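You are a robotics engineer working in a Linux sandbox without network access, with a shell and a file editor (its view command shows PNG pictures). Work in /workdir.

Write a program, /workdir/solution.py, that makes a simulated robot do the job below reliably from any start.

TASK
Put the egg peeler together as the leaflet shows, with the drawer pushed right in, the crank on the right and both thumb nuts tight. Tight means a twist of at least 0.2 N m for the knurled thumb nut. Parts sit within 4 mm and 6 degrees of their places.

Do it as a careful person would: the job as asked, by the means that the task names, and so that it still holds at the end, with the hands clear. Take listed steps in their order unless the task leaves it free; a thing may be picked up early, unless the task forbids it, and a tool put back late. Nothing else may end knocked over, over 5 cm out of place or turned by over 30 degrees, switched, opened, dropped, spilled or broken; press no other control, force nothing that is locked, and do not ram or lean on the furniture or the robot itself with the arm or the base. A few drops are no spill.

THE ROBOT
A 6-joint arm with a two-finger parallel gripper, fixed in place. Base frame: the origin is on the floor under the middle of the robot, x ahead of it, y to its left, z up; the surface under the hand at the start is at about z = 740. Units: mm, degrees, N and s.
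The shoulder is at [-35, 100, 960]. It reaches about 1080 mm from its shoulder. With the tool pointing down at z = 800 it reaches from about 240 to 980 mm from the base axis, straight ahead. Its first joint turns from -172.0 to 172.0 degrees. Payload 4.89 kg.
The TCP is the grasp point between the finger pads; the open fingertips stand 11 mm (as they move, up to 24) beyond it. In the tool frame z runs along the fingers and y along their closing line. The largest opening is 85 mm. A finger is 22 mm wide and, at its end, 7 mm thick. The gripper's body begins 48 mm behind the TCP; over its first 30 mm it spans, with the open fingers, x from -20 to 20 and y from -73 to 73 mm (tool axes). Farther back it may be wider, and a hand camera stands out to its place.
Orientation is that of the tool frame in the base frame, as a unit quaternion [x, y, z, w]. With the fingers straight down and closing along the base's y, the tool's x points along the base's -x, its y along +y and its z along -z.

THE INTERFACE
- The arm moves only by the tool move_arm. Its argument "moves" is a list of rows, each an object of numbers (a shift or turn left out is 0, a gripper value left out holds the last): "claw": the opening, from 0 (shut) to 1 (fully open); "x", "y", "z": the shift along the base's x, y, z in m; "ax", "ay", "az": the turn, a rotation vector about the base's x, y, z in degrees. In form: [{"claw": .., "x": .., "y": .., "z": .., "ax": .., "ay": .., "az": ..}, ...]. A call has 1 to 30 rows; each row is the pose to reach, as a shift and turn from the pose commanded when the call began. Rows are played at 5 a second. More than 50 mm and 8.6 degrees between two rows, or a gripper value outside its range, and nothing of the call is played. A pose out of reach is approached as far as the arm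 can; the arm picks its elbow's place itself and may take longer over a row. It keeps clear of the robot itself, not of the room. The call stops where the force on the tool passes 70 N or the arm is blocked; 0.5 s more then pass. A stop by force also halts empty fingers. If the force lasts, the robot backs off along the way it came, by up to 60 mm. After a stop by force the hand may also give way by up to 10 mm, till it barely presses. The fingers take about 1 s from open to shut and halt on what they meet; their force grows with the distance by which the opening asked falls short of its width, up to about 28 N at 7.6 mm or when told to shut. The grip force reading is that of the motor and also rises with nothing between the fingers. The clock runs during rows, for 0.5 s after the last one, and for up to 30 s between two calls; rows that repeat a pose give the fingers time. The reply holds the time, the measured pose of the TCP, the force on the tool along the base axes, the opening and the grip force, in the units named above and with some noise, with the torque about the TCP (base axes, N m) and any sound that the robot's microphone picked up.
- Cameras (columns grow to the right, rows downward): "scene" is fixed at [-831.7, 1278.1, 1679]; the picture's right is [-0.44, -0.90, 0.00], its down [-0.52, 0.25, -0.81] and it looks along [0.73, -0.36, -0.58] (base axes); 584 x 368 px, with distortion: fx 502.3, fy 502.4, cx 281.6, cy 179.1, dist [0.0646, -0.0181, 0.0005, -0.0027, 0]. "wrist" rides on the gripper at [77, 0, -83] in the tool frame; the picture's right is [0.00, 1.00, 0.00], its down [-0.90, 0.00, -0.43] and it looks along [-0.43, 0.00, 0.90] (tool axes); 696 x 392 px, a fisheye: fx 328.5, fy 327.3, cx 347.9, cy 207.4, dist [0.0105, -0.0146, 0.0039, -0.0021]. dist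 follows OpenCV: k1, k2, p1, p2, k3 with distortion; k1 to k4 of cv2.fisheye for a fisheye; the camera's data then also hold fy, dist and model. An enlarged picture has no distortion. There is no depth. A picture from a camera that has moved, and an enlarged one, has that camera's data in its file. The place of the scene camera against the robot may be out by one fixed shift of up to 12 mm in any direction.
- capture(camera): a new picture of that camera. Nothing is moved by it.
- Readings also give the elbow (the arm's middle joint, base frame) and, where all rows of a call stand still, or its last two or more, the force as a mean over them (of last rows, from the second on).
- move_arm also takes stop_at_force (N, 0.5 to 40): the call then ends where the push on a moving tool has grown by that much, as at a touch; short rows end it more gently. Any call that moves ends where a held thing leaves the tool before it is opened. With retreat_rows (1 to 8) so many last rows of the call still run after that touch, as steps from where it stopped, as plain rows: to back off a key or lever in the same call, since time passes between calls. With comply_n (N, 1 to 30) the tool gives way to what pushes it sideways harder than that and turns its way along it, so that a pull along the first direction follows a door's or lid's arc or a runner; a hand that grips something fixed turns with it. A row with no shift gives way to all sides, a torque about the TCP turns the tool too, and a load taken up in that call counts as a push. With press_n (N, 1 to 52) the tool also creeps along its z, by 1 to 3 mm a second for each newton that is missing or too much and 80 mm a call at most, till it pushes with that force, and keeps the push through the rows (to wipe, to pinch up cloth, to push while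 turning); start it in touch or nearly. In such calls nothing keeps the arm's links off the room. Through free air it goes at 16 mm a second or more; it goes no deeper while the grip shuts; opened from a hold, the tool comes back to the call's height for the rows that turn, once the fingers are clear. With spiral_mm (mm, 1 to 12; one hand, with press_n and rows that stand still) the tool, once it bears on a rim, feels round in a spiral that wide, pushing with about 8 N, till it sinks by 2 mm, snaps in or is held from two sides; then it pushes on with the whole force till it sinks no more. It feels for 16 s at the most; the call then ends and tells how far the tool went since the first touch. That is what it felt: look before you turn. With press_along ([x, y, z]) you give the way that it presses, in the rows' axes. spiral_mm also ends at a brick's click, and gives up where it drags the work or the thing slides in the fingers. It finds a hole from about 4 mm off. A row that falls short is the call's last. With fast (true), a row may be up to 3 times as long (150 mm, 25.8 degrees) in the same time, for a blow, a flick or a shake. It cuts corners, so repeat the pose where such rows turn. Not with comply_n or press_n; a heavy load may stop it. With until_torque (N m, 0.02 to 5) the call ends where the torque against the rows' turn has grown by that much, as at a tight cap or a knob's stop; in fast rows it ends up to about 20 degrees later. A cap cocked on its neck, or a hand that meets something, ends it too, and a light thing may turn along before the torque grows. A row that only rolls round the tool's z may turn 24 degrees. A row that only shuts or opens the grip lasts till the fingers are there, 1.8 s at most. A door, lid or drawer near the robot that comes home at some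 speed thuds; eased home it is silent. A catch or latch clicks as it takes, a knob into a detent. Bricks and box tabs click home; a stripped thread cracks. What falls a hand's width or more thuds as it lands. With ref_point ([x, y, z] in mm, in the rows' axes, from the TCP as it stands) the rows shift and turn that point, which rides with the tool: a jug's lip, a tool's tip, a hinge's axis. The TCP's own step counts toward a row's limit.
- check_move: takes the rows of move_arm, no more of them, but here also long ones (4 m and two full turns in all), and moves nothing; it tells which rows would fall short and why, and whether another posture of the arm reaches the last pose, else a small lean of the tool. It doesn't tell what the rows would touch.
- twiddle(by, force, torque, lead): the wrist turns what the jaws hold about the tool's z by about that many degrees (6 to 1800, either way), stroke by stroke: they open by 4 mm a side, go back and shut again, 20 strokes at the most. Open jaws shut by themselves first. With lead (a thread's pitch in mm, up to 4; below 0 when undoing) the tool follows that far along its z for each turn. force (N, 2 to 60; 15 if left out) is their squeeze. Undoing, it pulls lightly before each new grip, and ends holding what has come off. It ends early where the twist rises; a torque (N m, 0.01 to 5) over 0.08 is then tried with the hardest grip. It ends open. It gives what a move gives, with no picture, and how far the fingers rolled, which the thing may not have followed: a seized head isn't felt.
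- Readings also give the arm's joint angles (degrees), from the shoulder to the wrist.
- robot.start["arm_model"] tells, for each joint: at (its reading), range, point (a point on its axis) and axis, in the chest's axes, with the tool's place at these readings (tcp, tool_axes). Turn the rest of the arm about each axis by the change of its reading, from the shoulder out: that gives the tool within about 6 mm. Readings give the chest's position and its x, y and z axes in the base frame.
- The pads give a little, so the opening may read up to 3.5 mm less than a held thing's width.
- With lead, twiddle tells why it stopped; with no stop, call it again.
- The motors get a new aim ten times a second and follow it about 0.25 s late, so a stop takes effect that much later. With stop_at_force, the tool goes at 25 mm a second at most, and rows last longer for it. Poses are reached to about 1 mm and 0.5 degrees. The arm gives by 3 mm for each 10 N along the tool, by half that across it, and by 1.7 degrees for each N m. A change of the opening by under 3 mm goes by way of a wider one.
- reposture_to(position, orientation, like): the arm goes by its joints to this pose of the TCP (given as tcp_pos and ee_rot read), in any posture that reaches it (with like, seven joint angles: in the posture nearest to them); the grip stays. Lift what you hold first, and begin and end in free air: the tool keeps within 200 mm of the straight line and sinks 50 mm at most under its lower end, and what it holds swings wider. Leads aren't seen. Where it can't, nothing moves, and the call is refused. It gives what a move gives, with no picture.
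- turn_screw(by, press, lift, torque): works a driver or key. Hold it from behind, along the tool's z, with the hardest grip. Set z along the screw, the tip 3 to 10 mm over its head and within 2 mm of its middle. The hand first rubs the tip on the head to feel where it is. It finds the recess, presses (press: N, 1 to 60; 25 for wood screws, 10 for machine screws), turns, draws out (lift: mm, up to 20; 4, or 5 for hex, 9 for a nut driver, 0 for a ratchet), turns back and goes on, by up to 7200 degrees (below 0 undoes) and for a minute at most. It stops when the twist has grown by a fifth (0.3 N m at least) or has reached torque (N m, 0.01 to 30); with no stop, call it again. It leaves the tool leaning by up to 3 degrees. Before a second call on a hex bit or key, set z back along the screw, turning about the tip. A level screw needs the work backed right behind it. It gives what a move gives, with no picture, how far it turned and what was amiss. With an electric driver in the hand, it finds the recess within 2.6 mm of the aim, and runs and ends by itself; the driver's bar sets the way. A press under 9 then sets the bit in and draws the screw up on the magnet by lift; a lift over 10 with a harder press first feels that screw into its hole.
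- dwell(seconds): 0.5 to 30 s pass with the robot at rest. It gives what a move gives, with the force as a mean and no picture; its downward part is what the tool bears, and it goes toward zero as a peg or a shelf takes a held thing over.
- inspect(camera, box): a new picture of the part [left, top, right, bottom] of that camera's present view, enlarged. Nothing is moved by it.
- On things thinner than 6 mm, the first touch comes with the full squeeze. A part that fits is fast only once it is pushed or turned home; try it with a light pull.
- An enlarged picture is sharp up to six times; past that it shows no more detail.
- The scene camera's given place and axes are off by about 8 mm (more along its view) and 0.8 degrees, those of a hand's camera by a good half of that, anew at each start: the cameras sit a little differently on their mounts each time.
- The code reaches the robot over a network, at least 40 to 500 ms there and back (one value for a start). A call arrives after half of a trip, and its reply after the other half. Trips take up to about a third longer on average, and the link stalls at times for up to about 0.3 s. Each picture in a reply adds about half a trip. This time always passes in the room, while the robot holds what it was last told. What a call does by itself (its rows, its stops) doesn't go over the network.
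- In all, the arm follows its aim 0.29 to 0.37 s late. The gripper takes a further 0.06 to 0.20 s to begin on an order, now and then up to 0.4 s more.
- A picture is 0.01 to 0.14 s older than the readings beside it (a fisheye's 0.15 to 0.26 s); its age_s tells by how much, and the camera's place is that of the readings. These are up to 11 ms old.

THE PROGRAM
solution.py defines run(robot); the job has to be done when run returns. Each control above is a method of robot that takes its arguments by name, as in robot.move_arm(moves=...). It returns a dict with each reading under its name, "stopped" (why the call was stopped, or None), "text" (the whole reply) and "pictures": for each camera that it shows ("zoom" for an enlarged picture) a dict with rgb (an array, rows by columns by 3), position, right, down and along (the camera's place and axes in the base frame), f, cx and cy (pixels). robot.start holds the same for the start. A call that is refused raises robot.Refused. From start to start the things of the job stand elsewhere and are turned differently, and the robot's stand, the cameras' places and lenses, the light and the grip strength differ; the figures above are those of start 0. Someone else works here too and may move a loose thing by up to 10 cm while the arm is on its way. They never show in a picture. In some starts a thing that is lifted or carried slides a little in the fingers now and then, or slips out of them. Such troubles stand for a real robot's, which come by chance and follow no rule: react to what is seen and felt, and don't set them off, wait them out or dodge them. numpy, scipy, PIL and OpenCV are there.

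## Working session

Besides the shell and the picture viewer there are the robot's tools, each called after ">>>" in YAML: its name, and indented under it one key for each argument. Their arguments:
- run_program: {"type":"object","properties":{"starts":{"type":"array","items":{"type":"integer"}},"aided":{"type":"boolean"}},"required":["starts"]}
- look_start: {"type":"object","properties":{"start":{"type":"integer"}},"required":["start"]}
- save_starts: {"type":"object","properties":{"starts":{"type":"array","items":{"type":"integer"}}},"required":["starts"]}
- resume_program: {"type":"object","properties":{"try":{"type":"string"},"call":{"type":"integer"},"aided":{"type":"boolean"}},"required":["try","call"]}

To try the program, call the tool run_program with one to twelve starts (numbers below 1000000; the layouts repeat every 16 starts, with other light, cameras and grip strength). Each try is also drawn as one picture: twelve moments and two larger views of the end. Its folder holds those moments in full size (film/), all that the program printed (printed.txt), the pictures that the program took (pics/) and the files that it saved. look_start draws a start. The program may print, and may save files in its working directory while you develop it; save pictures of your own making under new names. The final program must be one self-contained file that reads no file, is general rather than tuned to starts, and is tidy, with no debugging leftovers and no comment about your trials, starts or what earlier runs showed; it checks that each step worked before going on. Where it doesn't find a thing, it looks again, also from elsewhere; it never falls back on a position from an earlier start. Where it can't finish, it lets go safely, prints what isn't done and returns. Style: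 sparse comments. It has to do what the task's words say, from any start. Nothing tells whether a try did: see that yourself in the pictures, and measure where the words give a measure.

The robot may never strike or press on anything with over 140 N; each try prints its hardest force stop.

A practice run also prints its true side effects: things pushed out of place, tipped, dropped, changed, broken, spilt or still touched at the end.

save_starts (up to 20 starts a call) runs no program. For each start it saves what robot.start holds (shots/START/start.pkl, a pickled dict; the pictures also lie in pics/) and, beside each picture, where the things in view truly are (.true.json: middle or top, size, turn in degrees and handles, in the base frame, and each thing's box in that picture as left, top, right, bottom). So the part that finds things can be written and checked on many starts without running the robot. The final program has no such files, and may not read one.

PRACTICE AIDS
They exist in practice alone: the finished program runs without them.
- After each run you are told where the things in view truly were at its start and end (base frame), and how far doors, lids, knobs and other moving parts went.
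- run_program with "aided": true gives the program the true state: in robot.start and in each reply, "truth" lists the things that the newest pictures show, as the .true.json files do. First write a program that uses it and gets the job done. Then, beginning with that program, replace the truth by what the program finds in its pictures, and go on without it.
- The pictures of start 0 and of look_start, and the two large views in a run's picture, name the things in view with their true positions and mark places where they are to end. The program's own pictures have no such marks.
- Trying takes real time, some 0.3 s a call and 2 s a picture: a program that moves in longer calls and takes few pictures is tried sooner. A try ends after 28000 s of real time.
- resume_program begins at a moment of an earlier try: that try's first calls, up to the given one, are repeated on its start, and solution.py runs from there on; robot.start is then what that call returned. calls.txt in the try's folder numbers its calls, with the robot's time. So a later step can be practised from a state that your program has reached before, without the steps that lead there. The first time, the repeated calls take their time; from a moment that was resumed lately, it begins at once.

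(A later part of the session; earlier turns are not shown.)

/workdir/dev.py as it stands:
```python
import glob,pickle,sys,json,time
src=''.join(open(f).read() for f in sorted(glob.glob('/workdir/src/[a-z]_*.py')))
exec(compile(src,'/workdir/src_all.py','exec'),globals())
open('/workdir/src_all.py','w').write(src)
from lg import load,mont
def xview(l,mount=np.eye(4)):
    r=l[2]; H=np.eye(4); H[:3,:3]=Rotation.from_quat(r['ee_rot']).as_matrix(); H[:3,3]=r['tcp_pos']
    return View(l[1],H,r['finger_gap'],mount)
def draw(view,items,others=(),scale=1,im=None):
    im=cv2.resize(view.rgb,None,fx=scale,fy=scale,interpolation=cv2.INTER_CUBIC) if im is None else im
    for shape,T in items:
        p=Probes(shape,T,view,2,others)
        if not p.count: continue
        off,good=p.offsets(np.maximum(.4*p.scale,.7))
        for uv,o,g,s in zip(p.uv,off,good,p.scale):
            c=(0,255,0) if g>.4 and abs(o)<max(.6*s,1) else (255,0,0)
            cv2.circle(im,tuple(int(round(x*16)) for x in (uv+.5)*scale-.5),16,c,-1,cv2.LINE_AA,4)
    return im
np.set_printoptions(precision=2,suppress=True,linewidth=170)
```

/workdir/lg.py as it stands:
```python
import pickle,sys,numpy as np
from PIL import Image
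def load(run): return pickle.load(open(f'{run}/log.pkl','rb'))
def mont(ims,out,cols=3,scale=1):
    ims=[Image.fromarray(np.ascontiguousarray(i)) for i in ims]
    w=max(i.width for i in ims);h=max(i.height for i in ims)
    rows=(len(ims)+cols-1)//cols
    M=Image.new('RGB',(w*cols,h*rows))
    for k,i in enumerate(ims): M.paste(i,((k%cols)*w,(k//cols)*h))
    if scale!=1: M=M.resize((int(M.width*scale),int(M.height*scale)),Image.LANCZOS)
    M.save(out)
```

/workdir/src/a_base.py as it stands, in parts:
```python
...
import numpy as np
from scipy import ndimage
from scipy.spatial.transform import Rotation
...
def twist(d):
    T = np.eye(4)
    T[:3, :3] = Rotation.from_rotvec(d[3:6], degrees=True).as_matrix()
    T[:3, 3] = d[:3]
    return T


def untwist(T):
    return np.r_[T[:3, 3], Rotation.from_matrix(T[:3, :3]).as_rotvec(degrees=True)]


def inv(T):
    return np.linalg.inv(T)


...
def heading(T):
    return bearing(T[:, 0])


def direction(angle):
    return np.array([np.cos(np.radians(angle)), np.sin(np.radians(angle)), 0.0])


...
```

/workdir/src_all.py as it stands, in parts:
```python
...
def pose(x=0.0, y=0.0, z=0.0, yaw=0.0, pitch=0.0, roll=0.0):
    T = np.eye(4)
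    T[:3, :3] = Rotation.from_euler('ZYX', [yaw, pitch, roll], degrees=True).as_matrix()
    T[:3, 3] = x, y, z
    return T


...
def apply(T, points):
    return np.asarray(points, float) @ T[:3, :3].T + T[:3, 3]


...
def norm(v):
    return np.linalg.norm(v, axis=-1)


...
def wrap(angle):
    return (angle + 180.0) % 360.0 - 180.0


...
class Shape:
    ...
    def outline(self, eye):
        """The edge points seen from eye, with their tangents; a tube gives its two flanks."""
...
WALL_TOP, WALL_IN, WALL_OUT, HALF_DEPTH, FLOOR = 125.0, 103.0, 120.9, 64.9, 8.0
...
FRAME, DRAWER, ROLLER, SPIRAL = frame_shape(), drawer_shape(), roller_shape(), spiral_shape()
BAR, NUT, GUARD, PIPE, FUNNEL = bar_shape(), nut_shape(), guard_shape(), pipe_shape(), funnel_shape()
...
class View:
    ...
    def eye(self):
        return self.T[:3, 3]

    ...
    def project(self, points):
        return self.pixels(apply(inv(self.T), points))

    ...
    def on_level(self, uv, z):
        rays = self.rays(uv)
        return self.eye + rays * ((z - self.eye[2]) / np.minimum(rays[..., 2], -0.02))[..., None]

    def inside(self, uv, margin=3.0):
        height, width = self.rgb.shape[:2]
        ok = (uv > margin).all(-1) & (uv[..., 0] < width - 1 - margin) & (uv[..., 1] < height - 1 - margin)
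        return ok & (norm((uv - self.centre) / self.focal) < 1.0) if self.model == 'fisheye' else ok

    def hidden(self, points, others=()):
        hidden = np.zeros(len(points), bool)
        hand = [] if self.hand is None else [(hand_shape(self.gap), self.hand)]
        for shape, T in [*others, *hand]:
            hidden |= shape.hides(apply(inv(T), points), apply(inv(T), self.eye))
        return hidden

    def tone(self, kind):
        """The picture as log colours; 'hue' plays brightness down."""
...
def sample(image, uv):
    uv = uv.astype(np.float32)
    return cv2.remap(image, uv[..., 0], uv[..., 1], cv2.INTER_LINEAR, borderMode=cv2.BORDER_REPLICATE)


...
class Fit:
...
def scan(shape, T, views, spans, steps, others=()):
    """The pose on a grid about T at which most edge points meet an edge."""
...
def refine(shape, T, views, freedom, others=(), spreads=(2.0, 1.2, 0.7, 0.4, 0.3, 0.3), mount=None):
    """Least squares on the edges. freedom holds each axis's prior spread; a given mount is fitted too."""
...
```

View /workdir/v/a.png

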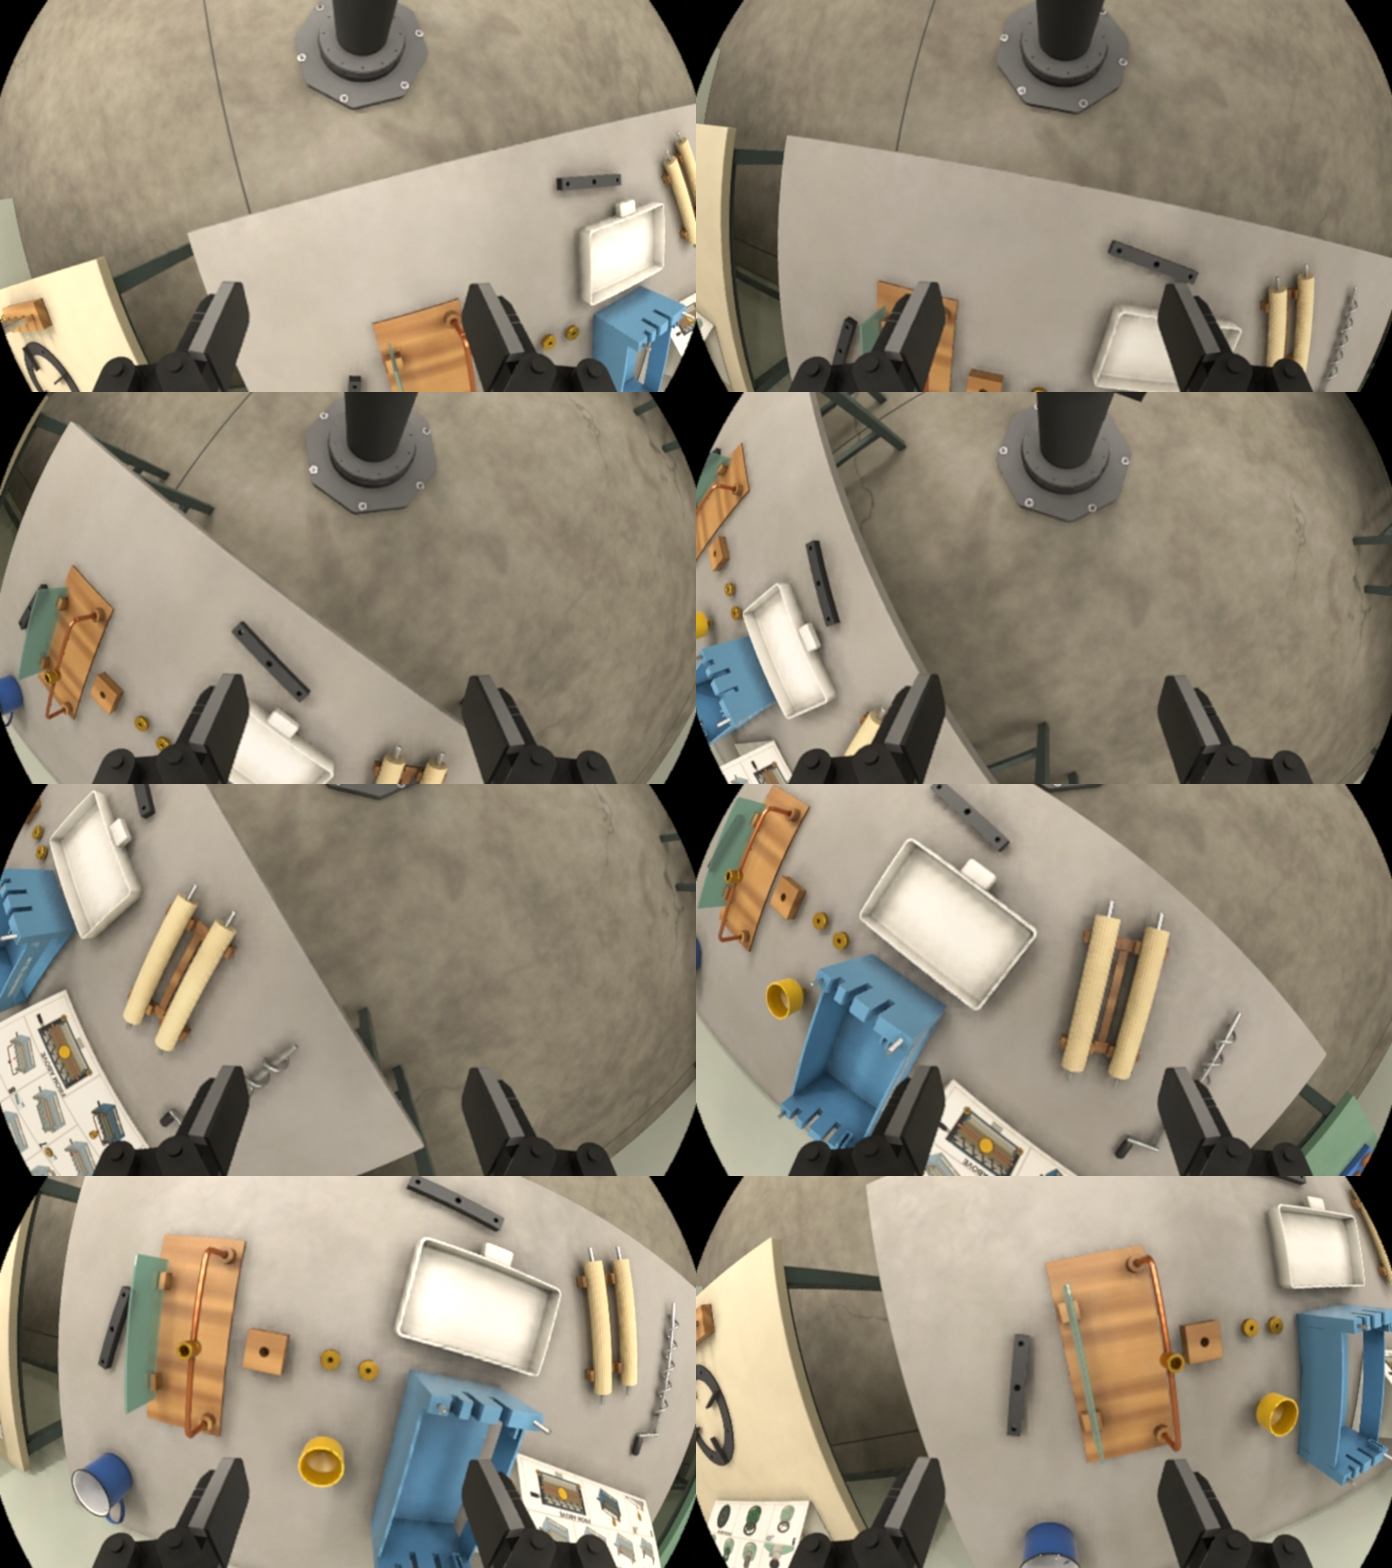

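View /workdir/v/b.png

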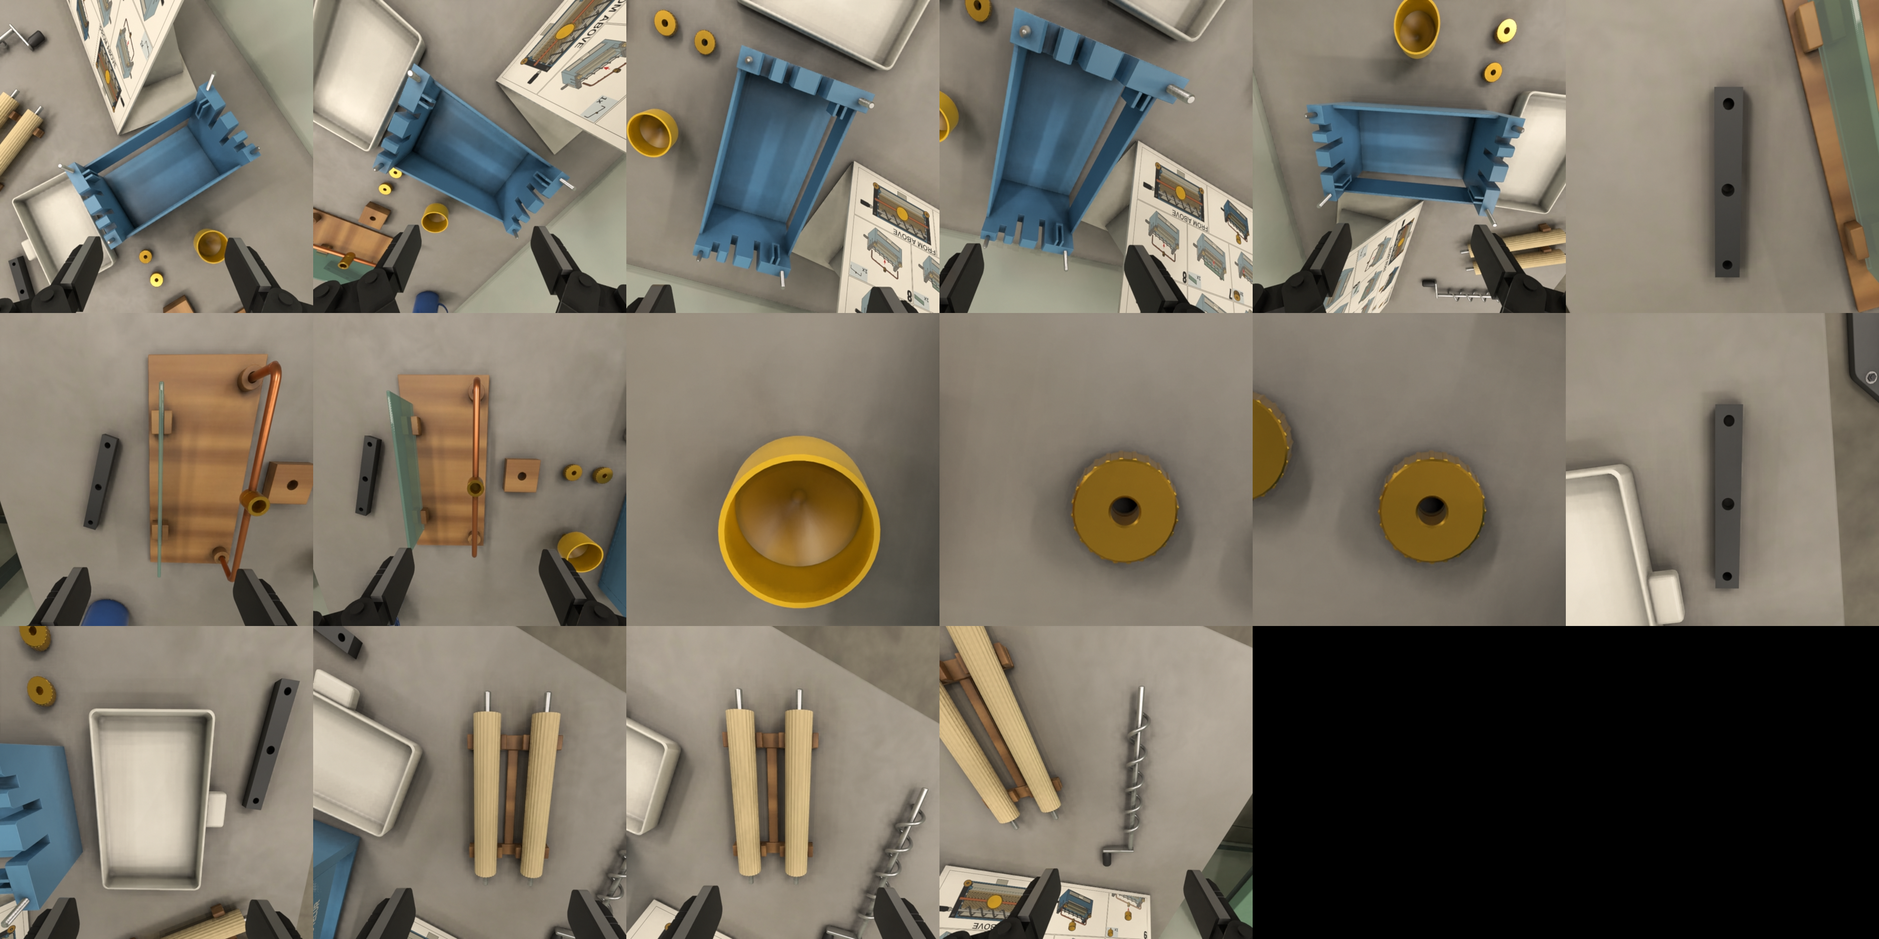

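```bash
cd /workdir; cat > t1.py <<'EOF'
from dev import *
ims=[]
for s in range(16,32):
    log,tr=load(glob.glob(f'runs/00[89]_start{s}')[0])
    ims.append(log[6][1]['rgb'])
mont(ims,'v/a.png',4,.66)
EOF
python t1.py
```

```text
(no output)
```

View /workdir/v/a.png

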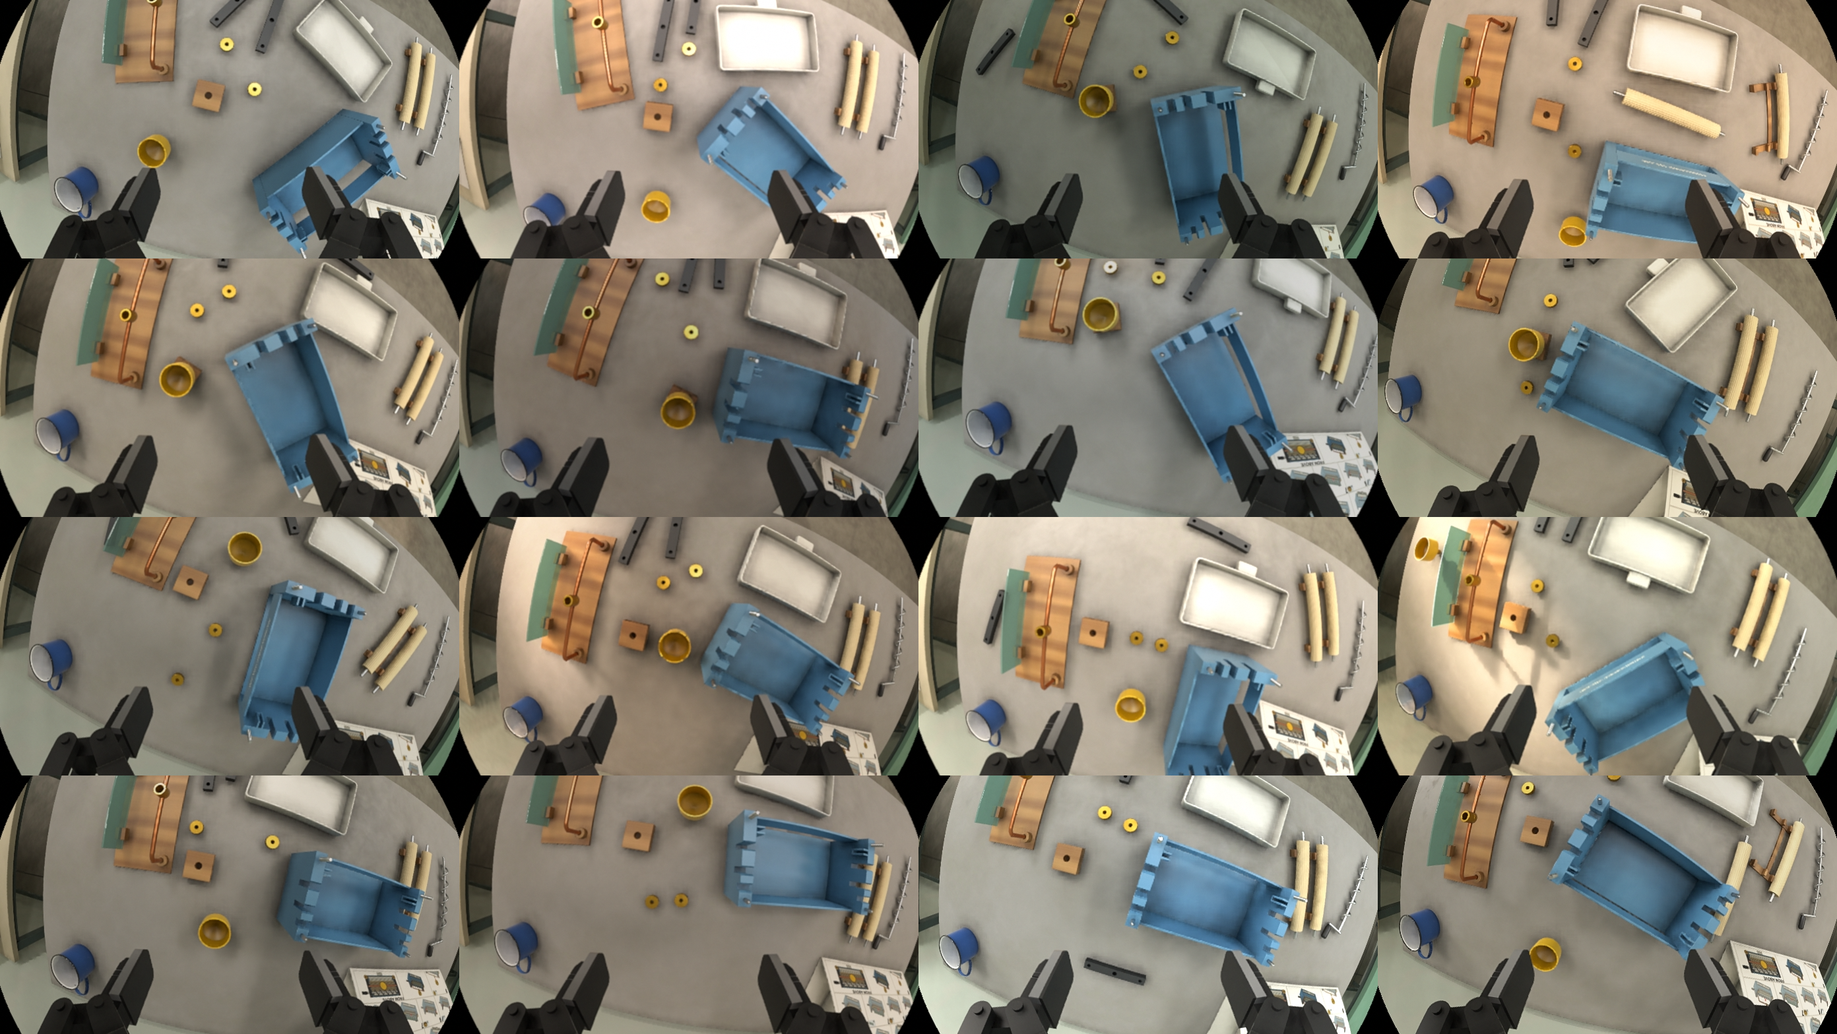

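```bash
cd /workdir; cat > t1.py <<'EOF'
from dev import *
spots={'frame':[(0,0,8),(50,0,8),(-50,0,8),(112,0,125),(-112,0,125)],'drawer':[(0,11,2),(40,11,2),(-40,11,2)],'roller':[(0,0,21),(50,0,21),(-50,0,21)],
 'bar':[(0,28,16),(0,-28,16)],'nut':[(8,0,15),(-8,0,15),(0,8,15),(0,-8,15)],'funnel':[(15,0,60),(-15,0,60),(0,15,60),(0,-15,60)],'guard':[(0,0,50),(30,0,50),(-30,0,50)],
 'pipe':[(50,0,74),(-50,0,74),(80,0,74)],'stand':[(0,0,6),(0,50,6),(0,-50,6)],'block':[(15,15,21),(-15,-15,21)],'leaflet':[(0,0,133)]}
import collections
res=collections.defaultdict(list)
for s in range(16,32):
    log,tr=load(glob.glob(f'runs/00[89]_start{s}')[0])
    V=[xview(l) for l in log if l[0]=='survey']
    f=[t for t in tr if 'frame' in t['name']][0]
    if s==16: print([(t['name'],t['size'],t['foot_top_z']) for t in tr if any(k in t['name'] for k in('leaf','mug','rest'))],{t['name'] for t in tr})
    g=np.array([(x,y,0) for x in range(-400,400,20) for y in range(-400,400,20) if x*x+y*y<350**2])+[*f['centre'][:2],740]
    refs=[]
    for v in V:
        uv=v.project(g); ok=v.inside(uv)&~v.hidden(g)
        if ok.sum()<100: continue
        L=v.tone('all'); c=sample(L,uv[ok][None])[0]; c=np.c_[c[:,0]-c[:,1],c[:,2]-c[:,1],c.mean(1)]; ref=np.median(c,0); refs.append(ref)
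        for t in tr:
            for k,sp in spots.items():
                if k in t['name'] and not(k=='roller' and 'rest' in t['name']) and not(k=='funnel' and 'block' in t['name']):
                    P=apply(pose(*t['centre'][:2],740,t['yaw']),sp); uv=v.project(P); ok=v.inside(uv)&~v.hidden(P)&(norm(P-v.eye)<520)
                    if ok.all():
                        c=sample(L,uv[None])[0]; c=np.c_[c[:,0]-c[:,1],c[:,2]-c[:,1],c.mean(1)]; res[k].append(np.median(c,0)-ref)
    print(s,np.median(refs,0),np.std(refs,0))
for k,v in res.items():
    print(k,len(v),*[np.percentile(np.array(v)[:,i],[3,15,50,85,97]) for i in range(3)])
EOF
python t1.py
```

```text
[('roller rest', [110.0, 156.0, 18.0], [740.0, 758.0]), ('blue tea mug', [118.0, 86.0, 80.0], [740.0, 820.0]), ('leaflet', [420.0, 193.0, 265.0], [740.0, 1005.0])] {'leaflet', 'copper spray pipe', 'egg peeler frame', 'splash guard', 'blue tea mug', 'water funnel', 'rubber roller', 'shell drawer', 'roller rest', 'drying stand', 'bearing bar', 'knurled thumb nut', 'funnel block', 'feed spiral with crank'}
16 [ 0.02 -0.06  5.07] [0.   0.   0.06]
17 [ 0.07 -0.07  5.16] [0.   0.   0.06]
18 [-0.02 -0.09  4.9 ] [0.   0.   0.04]
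19 [ 0.1  -0.14  5.27] [0.01 0.01 0.08]
20 [ 0.05 -0.1   5.02] [0.   0.   0.05]
21 [ 0.06 -0.08  4.91] [0.01 0.01 0.05]
22 [-0.   -0.04  4.97] [0.   0.   0.06]
23 [ 0.05 -0.12  5.1 ] [0.   0.   0.03]
24 [ 0.03 -0.08  5.  ] [0.   0.   0.06]
25 [ 0.08 -0.11  4.98] [0.01 0.01 0.05]
26 [ 0.05 -0.09  5.2 ] [0.   0.   0.06]
27 [ 0.03 -0.11  5.19] [0.   0.01 0.03]
28 [ 0.04 -0.08  5.04] [0.   0.   0.05]
29 [ 0.06 -0.08  5.07] [0.   0.   0.04]
30 [ 0.01 -0.06  5.24] [0.   0.   0.06]
31 [ 0.03 -0.08  5.05] [0.   0.01 0.04]
bar 93 [-0.05 -0.04 -0.03 -0.02 -0.02] [0.03 0.04 0.04 0.05 0.07] [-0.66 -0.6  -0.5  -0.38 -0.3 ]
guard 40 [-0.24 -0.23 -0.1  -0.04  0.07] [-0.14 -0.08 -0.06 -0.05 -0.03] [-0.3  -0.27 -0.13 -0.04  0.02]
nut 124 [-0.    0.05  0.14  0.18  0.19] [-0.79 -0.72 -0.57 -0.35 -0.09] [-0.49 -0.4  -0.25  0.09  0.31]
stand 38 [0.17 0.18 0.21 0.24 0.32] [-0.36 -0.3  -0.27 -0.22 -0.2 ] [-0.34 -0.16 -0.04  0.06  0.13]
pipe 25 [0.11 0.23 0.32 0.38 0.4 ] [-0.4  -0.36 -0.32 -0.26 -0.06] [-0.47 -0.42 -0.31 -0.18 -0.01]
drawer 49 [-0.08 -0.03 -0.01 -0.01  0.  ] [0.   0.01 0.01 0.06 0.07] [0.34 0.37 0.42 0.45 0.51]
roller 54 [-0.1   0.04  0.06  0.07  0.07] [-0.2  -0.19 -0.18 -0.17 -0.13] [0.07 0.18 0.25 0.31 0.36]
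frame 18 [-0.37 -0.36 -0.34 -0.3  -0.25] [0.2  0.21 0.23 0.25 0.26] [-0.27 -0.17 -0.13 -0.05  0.02]
block 39 [0.15 0.17 0.2  0.22 0.23] [-0.66 -0.57 -0.28 -0.24 -0.2 ] [-0.6  -0.4  -0.11 -0.03  0.05]
funnel 45 [0.16 0.19 0.22 0.24 0.27] [-1.06 -0.98 -0.78 -0.66 -0.51] [-0.75 -0.68 -0.57 -0.45 -0.33]
```

```bash
cd /workdir; cat > src/d_find.py <<'EOF'

# ---------------------------------------------------------------- finding things on the table

class Grid:
    def __init__(self, points, margin, cell):
        points = np.asarray(points)[..., :2].reshape(-1, 2)
        self.cell, self.low = cell, points.min(0) - margin
        self.size = np.ceil((points.max(0) + margin - self.low) / cell).astype(int)
        self.xy = self.low + cell * np.stack(np.indices(self.size), -1)

    def level(self, z):
        return np.dstack([self.xy, np.full(self.size, z)])

    def index(self, points):
        i = np.rint((np.asarray(points)[..., :2] - self.low) / self.cell).astype(int).clip(0, self.size - 1)
        return i[..., 0], i[..., 1]

    def hull(self, points):
        mask = np.zeros(self.size, np.uint8)
        cells = np.rint((np.asarray(points)[:, :2] - self.low) / self.cell).astype(np.int32)
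        return cv2.fillConvexPoly(mask, cv2.convexHull(cells[:, ::-1].copy()), 1) > 0

    def distance(self, mask):
        return ndimage.distance_transform_edt(~mask) * self.cell


def rectangle(x, y):
    return np.array([(a, b, 0.0) for a, b in itertools.product(x, y)])


def tints(image):
    return np.dstack([image[..., 0] - image[..., 1], image[..., 2] - image[..., 1], image.mean(2)])


def paint(colours, low, high):
    """How well colours, as redness, blueness and lightness against the table's, lie in a range."""
    outside = np.maximum(np.subtract(low, colours), colours - high).clip(0) / [0.05, 0.07, 0.15]
    return (1 - norm(outside)).clip(0)


BLUE = (-0.5, 0.13, -0.7), (-0.18, 0.33, 0.4)
WHITE = (-0.06, -0.05, 0.17), (0.04, 0.1, 1.0)
CREAM = (0.01, -0.26, 0.0), (0.12, -0.12, 0.8)
DARK = (-0.08, -0.04, -1.6), (0.04, 0.1, -0.25)
BRASS = (-0.02, -1.3, -1.0), (0.28, -0.38, 0.7)
GREEN = (-0.4, -0.2, -0.6), (-0.07, 0.03, 0.4)
COPPER = (0.22, -0.6, -0.9), (0.6, -0.15, 0.3)
WOOD = (0.12, -0.45, -1.0), (0.4, -0.13, 0.5)
GREY = (-0.035, -0.06, -0.45), (0.06, 0.04, 0.6)


class Kind:
    """A sort of part: how it rests on the table, and the level and spots by which it is found."""

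    def __init__(self, shape, count, rests, level, colour, spots, period=180):
        self.shape, self.count, self.rests, self.level = shape, count, rests, level
        self.colour, self.spots, self.period = colour, np.array(spots, float), period


def spots_along(xs, y, z):
    return [(x, y, z) for x in xs]


def spots_round(radius, z):
    return [radius * direction(a) + z * Z for a in range(0, 360, 45)]


KINDS = {kind.shape: kind for kind in (
    Kind(FUNNEL, 1, [pose(z=2.5)], 68.5, BRASS, spots_round(20, 66), 0),
    Kind(DRAWER, 1, [pose()], 33.6, WHITE, spots_along((-50, 0, 50), -15, 30) + spots_along((-50, 0, 50), 15, 30), 360),
    Kind(ROLLER, 2, [pose(z=18)], 18, CREAM, spots_along(range(-80, 81, 20), 0, 8)),
    Kind(PIPE, 1, [pose(z=6)], 74.3, COPPER, spots_along((-90, -60, -30, 30, 60, 90), 0, 68.3)),
    Kind(GUARD, 1, [pose(z=6)], 81, GREEN, spots_along(range(-80, 81, 20), 0, 55)),
    Kind(BAR, 2, [pose()], 16, DARK, spots_along((-40, -27, -14, 14, 27, 40), 0, 14)),
    Kind(SPIRAL, 1, [pose(z=15, roll=8), pose(z=15, roll=172)], 15, DARK, spots_along((146, 152, 158), -47, 0), 360),
    Kind(NUT, 2, [pose()], 14.7, BRASS, spots_round(8, 14), 0))}


class Survey:
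    """Whole pictures of the table from several places."""

    def __init__(self, views, table, middle):
        self.views, self.table, self.colours, self.clear = views, table, [], []
        for view in views:
            uv = np.stack(np.indices(view.rgb.shape[:2])[::-1], -1)
            far = view.on_level(uv[::4, ::4], table)
            hand = view.hidden(far.reshape(-1, 3)).reshape(far.shape[:2])
            clear = view.inside(uv) & ~ndimage.binary_dilation(hand).repeat(4, 0).repeat(4, 1)[:len(uv), :uv.shape[1]]
            colours = tints(view.tone('all'))
            seen = clear[::4, ::4]
            near = norm(far - middle)[seen]
            grey = colours[::4, ::4][seen][near <= max(400, np.percentile(near, 15))]
            self.colours.append(colours - np.median(grey, 0))
            self.clear.append(clear.astype(np.float32))

    def mask(self, points):
        for view, clear in zip(self.views, self.clear):
            uv = view.project(points).clip(-2000, 2000).astype(np.int32)
            cv2.fillConvexPoly(clear, cv2.convexHull(uv), 0)

    def layers(self, points):
        """Each picture's colours at the points, with how well it sees them."""
        for view, colours, clear in zip(self.views, self.colours, self.clear):
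            uv = view.project(points)
            yield sample(colours, uv), sample(clear, uv) * (400 / norm(points - view.eye).clip(300)) ** 4

    def share(self, points, colour):
        good, total = 0.0, 0.02
        for colours, weight in self.layers(points):
            good, total = good + weight * paint(colours, *colour), total + weight
        return good / total

    def edges(self, grid, z):
        """Edges that lie on a level, as complex numbers of twice their normal's angle."""
        field, total = 0.0, 0.1
        for colours, weight in self.layers(grid.level(z)):
            gx, gy = np.gradient(colours * [1.3, 0.8, 1.0], axis=(0, 1))
            square = ((gx + 1j * gy) ** 2).sum(2)
            weight = ndimage.minimum_filter(weight, 3)
            field, total = field + weight * square / (np.abs(square) + 0.04 ** 2), total + weight
        return (field / total).astype(np.complex64)

    def guesses(self, kind, grid, allowed, number):
        field = fft.fft2(self.edges(grid, self.table + kind.level), [fft.next_fast_len(n) for n in grid.size])
        height = apply(kind.rests[0], kind.spots)[:, 2].mean()
        colour = self.share(grid.level(self.table + height), kind.colour).astype(np.float32)
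        colour, best, poses = fft.fft2(colour, field.shape), np.full(grid.size, -1.0), []
        which = np.zeros(grid.size, int)

        def spectrum(points, values):
            image = np.zeros(field.shape, np.complex64)
            np.add.at(image, tuple(np.rint(points[:, :2] / grid.cell).astype(int).T % [[len(image)], [image.shape[1]]]),
                      values / len(points))
            return fft.fft2(image).conj()
        for rest in kind.rests:
            points, tangents = kind.shape.outline(apply(inv(rest), (1, 1, 3000)))
            level = (np.abs(apply(rest, points)[:, 2] - kind.level) < 8) & (np.abs(tangents @ rest[2, :3]) < 0.5)
            step = np.degrees(1.2 * grid.cell / norm(points[:, :2]).max())
            for yaw in np.arange(0, kind.period or 1e-3, step):
                T = pose(yaw=yaw) @ rest
                t = tangents[level] @ T[:3, :3].T
                score = field * spectrum(apply(T, points[level]), -np.exp(2j * np.arctan2(t[:, 1], t[:, 0])))
                score = fft.ifft2(score + 0.35 * colour * spectrum(apply(T, kind.spots), 1.0)).real
                score = score[:grid.size[0], :grid.size[1]]
                which[score > best] = len(poses)
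                best = np.maximum(best, score)
                poses.append(T)
        best[~allowed] = -1
        for _ in range(number):
            at = np.unravel_index(best.argmax(), best.shape)
            yield pose(*grid.xy[at], self.table) @ poses[which[at]]
            best[norm(grid.xy - grid.xy[at]) < 18] = -1

    def find(self, kind, grid, allowed, others=(), number=4):
        """Fits of that sort of part, the likeliest first, each with its merit."""
        found = []
        for guess in self.guesses(kind, grid, allowed, number + kind.count):
            views = sorted(self.views, key=lambda view: norm(view.eye - guess[:3, 3]))[:5]
            for T in (guess, guess @ pose(yaw=180))[:2 if kind.shape is DRAWER else 1]:
                fit = refine(kind.shape, T, views, (4, 4, 3, 0.1, 0.1, 2), others, (2.5, 1.5, 1.0, 0.7))
                fit.merit = fit.support * (0.5 + 0.5 * self.share(apply(fit.T, kind.spots)[None], kind.colour).mean())
                found.append(fit)
        return sorted(found, key=lambda fit: -fit.merit)

    def frame(self, grid):
        """The rough place of the largest blue thing, if it has the frame's size; front and back are not told apart."""
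        labels, count = ndimage.label(ndimage.binary_opening(self.share(grid.level(self.table + 30), BLUE) > 0.6,
                                                             iterations=3))
        if not count:
            return None
        cells = grid.xy[labels == 1 + np.bincount(labels.ravel())[1:].argmax()]
        if len(cells) * grid.cell ** 2 < 0.5 * 4 * WALL_OUT * HALF_DEPTH:
            return None
        centre, (a, b), angle = cv2.minAreaRect(cells.astype(np.float32))
        return pose(*centre, self.table, angle + (0 if a > b else 90))


def place_frame(rough, view, reach=24):
    """The frame in one picture, from a rough guess."""
    fits = []
    for turn in (0, 180):
        T = scan(FRAME, rough @ pose(yaw=turn), [view], (reach, reach, 6, 0, 0, 12), (2.5, 2.5, 6, 1, 1, 1.5))
        fits.append(refine(FRAME, T, [view], (9, 9, 9, 1, 1, 3), spreads=(3, 2, 1.5, 1.0, 0.7, 0.4, 0.3)))
    return max(fits, key=lambda fit: fit.support)


def calibrate(rough, views):
    """The frame's pose and the camera's seat, from pictures that look at the frame from different sides."""
    first = max((place_frame(rough, view) for view in views[:3]), key=lambda fit: fit.support)
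    rows, sides, good = [], [], []
    for view in views:
        T = scan(FRAME, first.T, [view], (18, 18, 12, 0, 0, 0), (2, 2, 3, 1, 1, 1))
        fit = refine(FRAME, T, [view], (9, 9, 9, 1, 1, 1), spreads=(2, 1.5, 1.0, 0.7, 0.4, 0.3))
        if fit.support > 0.7 * first.support:
            R, arm = view.given[:3, :3], fit.T[:3, 3] - view.eye
            rows.append(np.c_[np.eye(3), -R, np.radians(np.cross(arm, R.T).T)])
            sides.append(fit.T[:3, 3])
            good.append(view)
    if len(good) < 3:
        return Fit(first.T)
    prior = np.c_[np.zeros((6, 3)), np.diag([0.03] * 3 + [0.5] * 3)]
    d = np.linalg.lstsq(np.vstack([*rows, prior]), np.r_[np.ravel(sides), np.zeros(6)], rcond=None)[0]
    for view in good:
        view.T = view.given @ twist(d[3:])
    return refine(FRAME, pose(*d[:3], heading(first.T)), good, (5, 5, 5, 0.01, 0.01, 2), mount=twist(d[3:]))
EOF
sed -i 's/^from scipy import ndimage/from scipy import fft, ndimage/' src/a_base.py
cat > t2.py <<'EOF'
from dev import *
out={}
for s in range(16,32):
    log,tr=load(glob.glob(f'runs/00[89]_start{s}')[0])
    V=[xview(l) for l in log if l[0]=='survey']; C=[xview(l) for l in log if l[0]=='calib']
    f=[t for t in tr if 'frame' in t['name']][0]
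    t0=time.time()
    mid=np.array([*f['centre'][:2],740])+[-30,-60,0]
    S=Survey(V,740,mid); G=Grid([mid],500,3)
    r=S.frame(G); t1=time.time()
    F=pose(*f['centre'][:2],740,f['yaw'])
    fit=calibrate(r,[C[i] for i in (2,1,4,3,0)])
    print(s,untwist(inv(F)@r)[[0,1,5]],untwist(inv(F)@fit.T),round(fit.support,2),fit.count,untwist(fit.mount),round(t1-t0,1),round(time.time()-t1,1))
    out[s]=(fit.T,fit.mount)
pickle.dump(out,open('cal.pkl','wb'))
EOF
python t2.py
```

```text
16 [  -7.38  -28.53 -179.25] [ 0.66 -0.15 -2.52  0.   -0.   -2.81] 0.17 4372 [ 2.31 -4.48 -2.19 -1.15 -0.33 -0.36] 0.9 2.8
17 [17.18 10.47  1.26] [-0.01  0.39 -0.32  0.    0.   -0.08] 0.82 4127 [-4.66  1.38 -1.4  -0.34  0.04 -0.25] 1.0 2.7
18 [ -41.66  -19.18 -178.91] [-14.92  -2.35 -35.07  -0.    -0.    -2.18] 0.14 4380 [  0.9  -41.96  15.54  -4.65   0.27  -0.66] 0.9 2.5
19 [  -3.76   37.67 -179.83] [ -1.8   23.45  -0.68  -0.    -0.   179.16] 0.12 3045 [-22.82  32.57  12.     4.76   2.47   1.14] 1.0 3.4
20 [39.89  6.91 -0.27] [-0.24  1.35  2.94 -0.   -0.   -0.56] 0.42 4041 [-3.6   7.39  0.79  1.17  0.61 -0.09] 1.0 2.4
21 [ -6.58  27.11 179.64] [  1.07   2.2  -16.86  -0.    -0.     0.56] 0.16 4399 [ -2.91 -38.08  13.57  -5.22  -0.41   1.38] 0.9 2.6
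22 [-14.64  -7.75 179.  ] [-0.41  0.24 -1.15 -0.    0.    0.09] 0.85 4029 [-1.94  3.56  2.28 -0.27  0.16 -0.3 ] 0.8 2.4
23 [   3.47    8.27 -179.91] [-0.39 -0.1  -0.61 -0.   -0.   -0.03] 0.88 4171 [-3.25 -1.51  1.13 -0.14  0.22  0.  ] 0.9 2.2
24 [20.7  -8.88  0.46] [ 0.43 -0.17 -0.69 -0.   -0.    0.02] 0.83 4358 [ 4.84  0.47 -4.97 -0.57  0.06  0.33] 0.8 2.2
25 [ -13.31   16.11 -179.85] [-0.38  0.17 -1.03 -0.    0.    0.38] 0.81 4169 [ 4.14 -3.91 -8.82  0.07 -0.01  0.01] 0.8 2.5
26 [ -63.05  -22.92 -165.43] [ -32.66  -36.22   -5.57    0.     -0.   -163.57] 0.08 3631 [ 18.62 -39.13 -11.92  -5.79  -1.43  -4.44] 0.9 2.2
27 [19.3  17.02 -0.63] [ 0.31 -0.63 -1.05 -0.   -0.    0.06] 0.75 4454 [-3.59  3.27  5.38 -0.31  0.24 -0.42] 0.9 2.9
28 [ -6.64  20.17 177.6 ] [-0.55  0.4  -0.41 -0.    0.    0.32] 0.86 4174 [ 0.89  0.6   1.99  0.    0.49 -0.85] 1.0 2.9
29 [ -1.22  15.17 176.91] [-0.27 -0.12  0.18 -0.    0.    0.26] 0.86 4190 [ 2.63 -0.04  4.66  0.36  0.18 -0.6 ] 0.8 2.8
30 [ -4.6   19.33 179.51] [-0.24 -0.24 -0.27 -0.    0.    0.2 ] 0.88 4201 [-0.96  0.07  3.82 -0.08  0.68 -0.33] 0.8 2.2
31 [-3.78  1.9  -0.39] [-0.07  0.48 -0.87  0.   -0.    0.9 ] 0.86 4248 [-1.25  0.87  6.11 -0.09  0.09 -0.38] 0.8 2.9
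```

```bash
cd /workdir; python - <<'EOF'
p='src/d_find.py'; s=open(p).read()
s=s.replace("""        labels, count = ndimage.label(ndimage.binary_opening(self.share(grid.level(self.table + 30), BLUE) > 0.6,
                                                             iterations=3))
""","""        blue = np.min([self.share(grid.level(self.table + z), BLUE) for z in (5, 50, 95)], 0) > 0.45
        labels, count = ndimage.label(ndimage.binary_opening(blue, iterations=3))
""")
s=s.replace("def calibrate(rough, views):","def calibrate(rough, views, wide):")
s=s.replace("""    for view in good:
        view.T = view.given @ twist(d[3:])
    return refine(FRAME, pose(*d[:3], heading(first.T)), good, (5, 5, 5, 0.01, 0.01, 2), mount=twist(d[3:]))
""","""    fit = Fit(pose(*d[:3], heading(first.T)), mount=twist(d[3:]))
    for used in (good, good + wide):
        for view in used:
            view.T = view.given @ fit.mount
        fit = refine(FRAME, fit.T, used, (5, 5, 5, 0.01, 0.01, 2), mount=fit.mount)
    return fit
""")
open(p,'w').write(s)
EOF
sed -i 's/(2,1,4,3,0)\])/(2,1,4,3,0)],V)/' t2.py; python t2.py
```

```text
16 [ -0.39  -0.32 179.91] [ 0.33  0.44 -0.43  0.    0.    0.36] 0.82 6639 [-1.25  3.51 -2.72  0.05  0.15  0.42] 1.8 4.1
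17 [ 4.71  7.22 -0.61] [-0.11  0.41 -0.05  0.01  0.   -0.33] 0.77 6409 [-4.51  1.51 -1.75 -0.34 -0.04 -0.01] 1.6 4.1
18 [-11.92  -6.92 179.26] [-0.01 -0.8   0.1  -0.01 -0.    0.21] 0.79 6929 [-1.22 -1.25 -9.01 -0.1  -0.2   0.04] 1.7 4.1
19 [  25.92    6.01 -174.21] [ 0.2   0.35  0.28 -0.    0.   -0.01] 0.82 6108 [-1.27 -1.29  7.27 -0.09 -0.11 -0.04] 1.7 3.6
20 [14.27  9.55 -0.27] [-0.01  1.15 -0.79  0.01 -0.   -0.11] 0.79 6747 [-1.97 -0.62  4.28 -0.03  0.43  0.2 ] 1.4 3.6
21 [ -3.61  12.23 177.  ] [ 0.09  0.44  0.19 -0.    0.   -0.28] 0.77 7147 [-0.1  -0.45 12.45 -0.18  0.06 -0.24] 1.5 3.5
22 [ -7.01  -0.38 179.  ] [-0.39  0.28 -1.1  -0.    0.   -0.  ] 0.77 6520 [-2.38  3.73  2.22 -0.24  0.24 -0.17] 1.4 3.7
23 [  -5.36   -0.42 -178.83] [-0.27 -0.15 -0.22 -0.   -0.    0.09] 0.81 7317 [-3.32 -1.31  0.71 -0.14  0.26 -0.12] 1.5 4.0
24 [ 3.36 -2.2   1.3 ] [ 0.41 -0.19 -0.54 -0.   -0.    0.24] 0.78 7451 [ 4.79  0.6  -5.09 -0.55  0.11  0.12] 1.5 4.0
25 [  -0.32   -0.05 -179.99] [-0.31  0.15 -0.72 -0.    0.    0.04] 0.71 7333 [ 4.14 -3.56 -8.99  0.11 -0.07  0.37] 1.6 4.5
26 [-21.69  -7.05 179.  ] [ 0.69 -0.52 -0.97 -0.   -0.    0.44] 0.78 6354 [-2.35 -7.66 -1.79 -0.15 -0.55 -0.43] 1.5 4.2
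27 [-2.54 -0.96 -0.68] [ 0.29 -0.67 -0.61 -0.01 -0.    0.05] 0.69 6996 [-3.69  3.27  4.9  -0.36  0.25 -0.37] 1.4 3.9
28 [ -0.91   8.86 179.  ] [-0.58  0.42 -0.53 -0.01  0.   -0.02] 0.67 7539 [ 1.1   0.54  2.1  -0.    0.38 -0.52] 1.8 4.4
29 [ -0.     6.5  179.13] [-0.23 -0.15  0.28 -0.01  0.01 -0.11] 0.8 7762 [ 3.13 -0.1   4.58  0.33  0.01 -0.25] 1.8 4.5
30 [ -1.38   1.03 177.49] [-0.18 -0.27 -0.06 -0.01  0.   -0.07] 0.82 7115 [-0.96  0.1   3.62 -0.1   0.63 -0.06] 1.8 4.4
31 [1.08 1.74 1.83] [-0.05  0.49 -0.87  0.   -0.    0.58] 0.67 7697 [-1.26  0.97  6.13 -0.06  0.03 -0.05] 1.6 4.3
```

```bash
cd /workdir; cat > t3.py <<'EOF'
from dev import *
import multiprocessing as mp
cv2.setNumThreads(1)
cal=pickle.load(open('cal.pkl','rb'))
key={FUNNEL:'water funnel',DRAWER:'drawer',ROLLER:'rubber roller',PIPE:'pipe',GUARD:'guard',BAR:'bar',SPIRAL:'spiral',NUT:'nut'}
def tpose(shape,t):
    T=pose(*t['centre'][:2],740,t['yaw'])
    if shape is DRAWER: return T@pose(0,11)
    if shape is BAR: return T@pose(yaw=90)
    if shape is SPIRAL: return T@pose(-25,19.5)
    return T
def one(s):
    log,tr=load(glob.glob(PAT%s)[-1]); F,M=cal[s]
    V=[xview(l,M) for l in log if l[0]=='survey']
    t0=time.time()
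    mid=F[:3,3]+[-30,-60,0]
    S=Survey(V,F[2,3],mid); G=Grid([mid],620,2.5)
    S.mask(apply(F,list(itertools.product((-121,121),(-65,65),(0,125)))))
    r=norm(G.xy-[60,0]); allowed=(r>330)&(r<1100)&(G.distance(G.hull(apply(F,rectangle((-121,121),(-65,65)))))>5)
    o=f'{s} '
    for shape,kind in KINDS.items():
        fits=S.find(kind,G,allowed,[(FRAME,F)])
        TT=[tpose(shape,t) for t in tr if key[shape] in t['name']]
        good,bad={},[0]
        for f in fits:
            d=[norm((f.T-T)[:2,3]) for T in TT]; i=int(np.argmin(d))
            if d[i]<4 and (not kind.period or abs(wrap((heading(f.T)-heading(TT[i]))*360/kind.period))<8): good[i]=max(good.get(i,0),f.merit)
            else: bad.append(f.merit)
        o+=f"{shape.name[-6:]} "+','.join('%2d'%(100*good.get(i,0)) for i in range(len(TT)))+'/%2d  '%(100*max(bad))
    return o+'%.0fs'%(time.time()-t0)
PAT='runs/00[89]_start%d'
with mp.Pool(2) as p:
    for o in p.imap(one,[int(a) for a in sys.argv[1:]] or range(16,32)): print(o)
EOF
OMP_NUM_THREADS=1 python t3.py
```

```text
16 funnel 33/12  drawer 51/46  roller 84,87/46  y pipe 82/38   guard 74/52  ng bar 83,84/49  spiral 57/21  mb nut 87,88/24  49s
17 funnel 27/28  drawer 45/40  roller 72,59/40  y pipe 56/30   guard 71/47  ng bar 81,83/49  spiral 50/18  mb nut 70,89/31  53s
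18 funnel 58/34  drawer 54/45  roller 75,72/42  y pipe 77/35   guard 64/47  ng bar 88,80/44  spiral  0/17  mb nut 81,86/23  58s
19 funnel 25/22  drawer 33/28  roller 41,40/26  y pipe 44/38   guard 65/44  ng bar 87,87/51  spiral 56/20  mb nut 84,78/25  59s
20 funnel 47/19  drawer 49/45  roller 65,66/35  y pipe 55/31   guard 64/46  ng bar 77,86/48  spiral 50/15  mb nut 81,85/26  50s
21 funnel 52/18  drawer 46/40  roller 71,71/39  y pipe 66/37   guard 64/46  ng bar 79,79/42  spiral 45/23  mb nut 83,89/26  52s
22 funnel 47/19  drawer 45/39  roller 69,72/41  y pipe 65/32   guard 69/50  ng bar 84,85/46  spiral 52/19  mb nut 83,78/24  53s
23 funnel 47/22  drawer 54/46  roller 77,80/43  y pipe 74/39   guard 53/35  ng bar 81,88/45  spiral 59/25  mb nut 81,92/23  60s
24 funnel 39/26  drawer 55/44  roller 59,79/44  y pipe 75/35   guard 50/40  ng bar 83,70/44  spiral  0/21  mb nut 93,87/26  59s
25 funnel 50/20  drawer 53/50  roller 75,70/39  y pipe 74/36   guard 44/37  ng bar 84,81/51  spiral  0/18  mb nut 81,86/34  60s
26 funnel 31/18  drawer 52/44  roller 51,61/29  y pipe 67/29   guard 57/45  ng bar 77,64/44  spiral 39/14  mb nut 87,77/24  61s
27 funnel 22/27  drawer 52/44  roller 77,60/37  y pipe 48/30   guard  0/36  ng bar 78,83/48  spiral 53/22  mb nut 80,79/27  61s
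28 funnel 48/10  drawer 54/45  roller 74,78/45  y pipe 72/33   guard 64/44  ng bar 77,80/47  spiral  0/22  mb nut 78,79/32  75s
29 funnel 34/20  drawer 49/43  roller 65,76/37  y pipe 54/31   guard 67/44  ng bar 75,84/48  spiral 51/19  mb nut 86,89/24  85s
30 funnel 33/20  drawer 53/46  roller 81,76/41  y pipe 65/36   guard 67/40  ng bar 89,83/49  spiral 58/26  mb nut 85,83/32  83s
31 funnel 45/12  drawer 52/52  roller 65,66/47  y pipe 59/36   guard 52/41  ng bar 62,78/48  spiral  0/21  mb nut 77,62/25  81s
```

```bash
cd /workdir; cat > t4.py <<'EOF'
from dev import *
exec(open('t3.py').read().split('def one')[0].split('from dev import *')[1])
ims=[]
for s in (17,18,24,27):
    log,tr=load(glob.glob('runs/00[89]_start%d'%s)[-1]); F,M=cal[s]
    for shape,z,fr in ((FUNNEL,0,(4,4,3,.1,.1,.1)),(SPIRAL,15,(4,4,3,3,.1,2)),(DRAWER,0,(4,4,1,.1,.1,2))):
        l=[l for l in log if key[shape] in l[0]][0]; v=xview(l,M)
        t=[t for t in tr if key[shape] in t['name']][0]
        T=tpose(shape,t)@pose(z=z+(t['foot_top_z'][0]-740 if shape is FUNNEL else 0),roll=8 if shape is SPIRAL else 0)
        f=refine(shape,T,[v],fr); print(s,shape.name,untwist(inv(T)@f.T),round(f.support,2))
        ims.append(draw(v,[(shape,f.T)]))
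mont([ims[i] for i in (0,3,6,9,1,4,7,10,2,5,8,11)],'v/a.png',4,.66)
EOF
python t4.py
```

```text
17 water funnel [ 0.84  0.26 -0.09 -0.01  0.   -0.  ] 0.84
17 feed spiral [-0.61  0.25  2.4  -1.38 -0.01  0.01] 0.41
17 shell drawer [-0.1  -0.37  0.1   0.01  0.04 -0.33] 0.94
18 water funnel [-0.51  0.31  0.36 -0.    0.    0.  ] 0.89
18 feed spiral [-0.56 -0.65  2.01 -0.67 -0.    0.21] 0.45
18 shell drawer [-0.06  0.6  -0.13  0.   -0.04 -0.07] 0.93
24 water funnel [ 0.1   0.22 -0.31  0.    0.    0.  ] 0.86
24 feed spiral [-0.35 -0.82  1.38 -0.38 -0.    0.27] 0.47
24 shell drawer [-0.04 -0.   -0.67 -0.    0.03 -0.26] 0.93
27 water funnel [ 0.39  0.71 -0.21 -0.    0.    0.  ] 0.75
27 feed spiral [-0.27 -0.02  1.89 -0.38 -0.03 -0.06] 0.48
27 shell drawer [-0.85  0.4  -0.58  0.01 -0.03  0.06] 0.85
```

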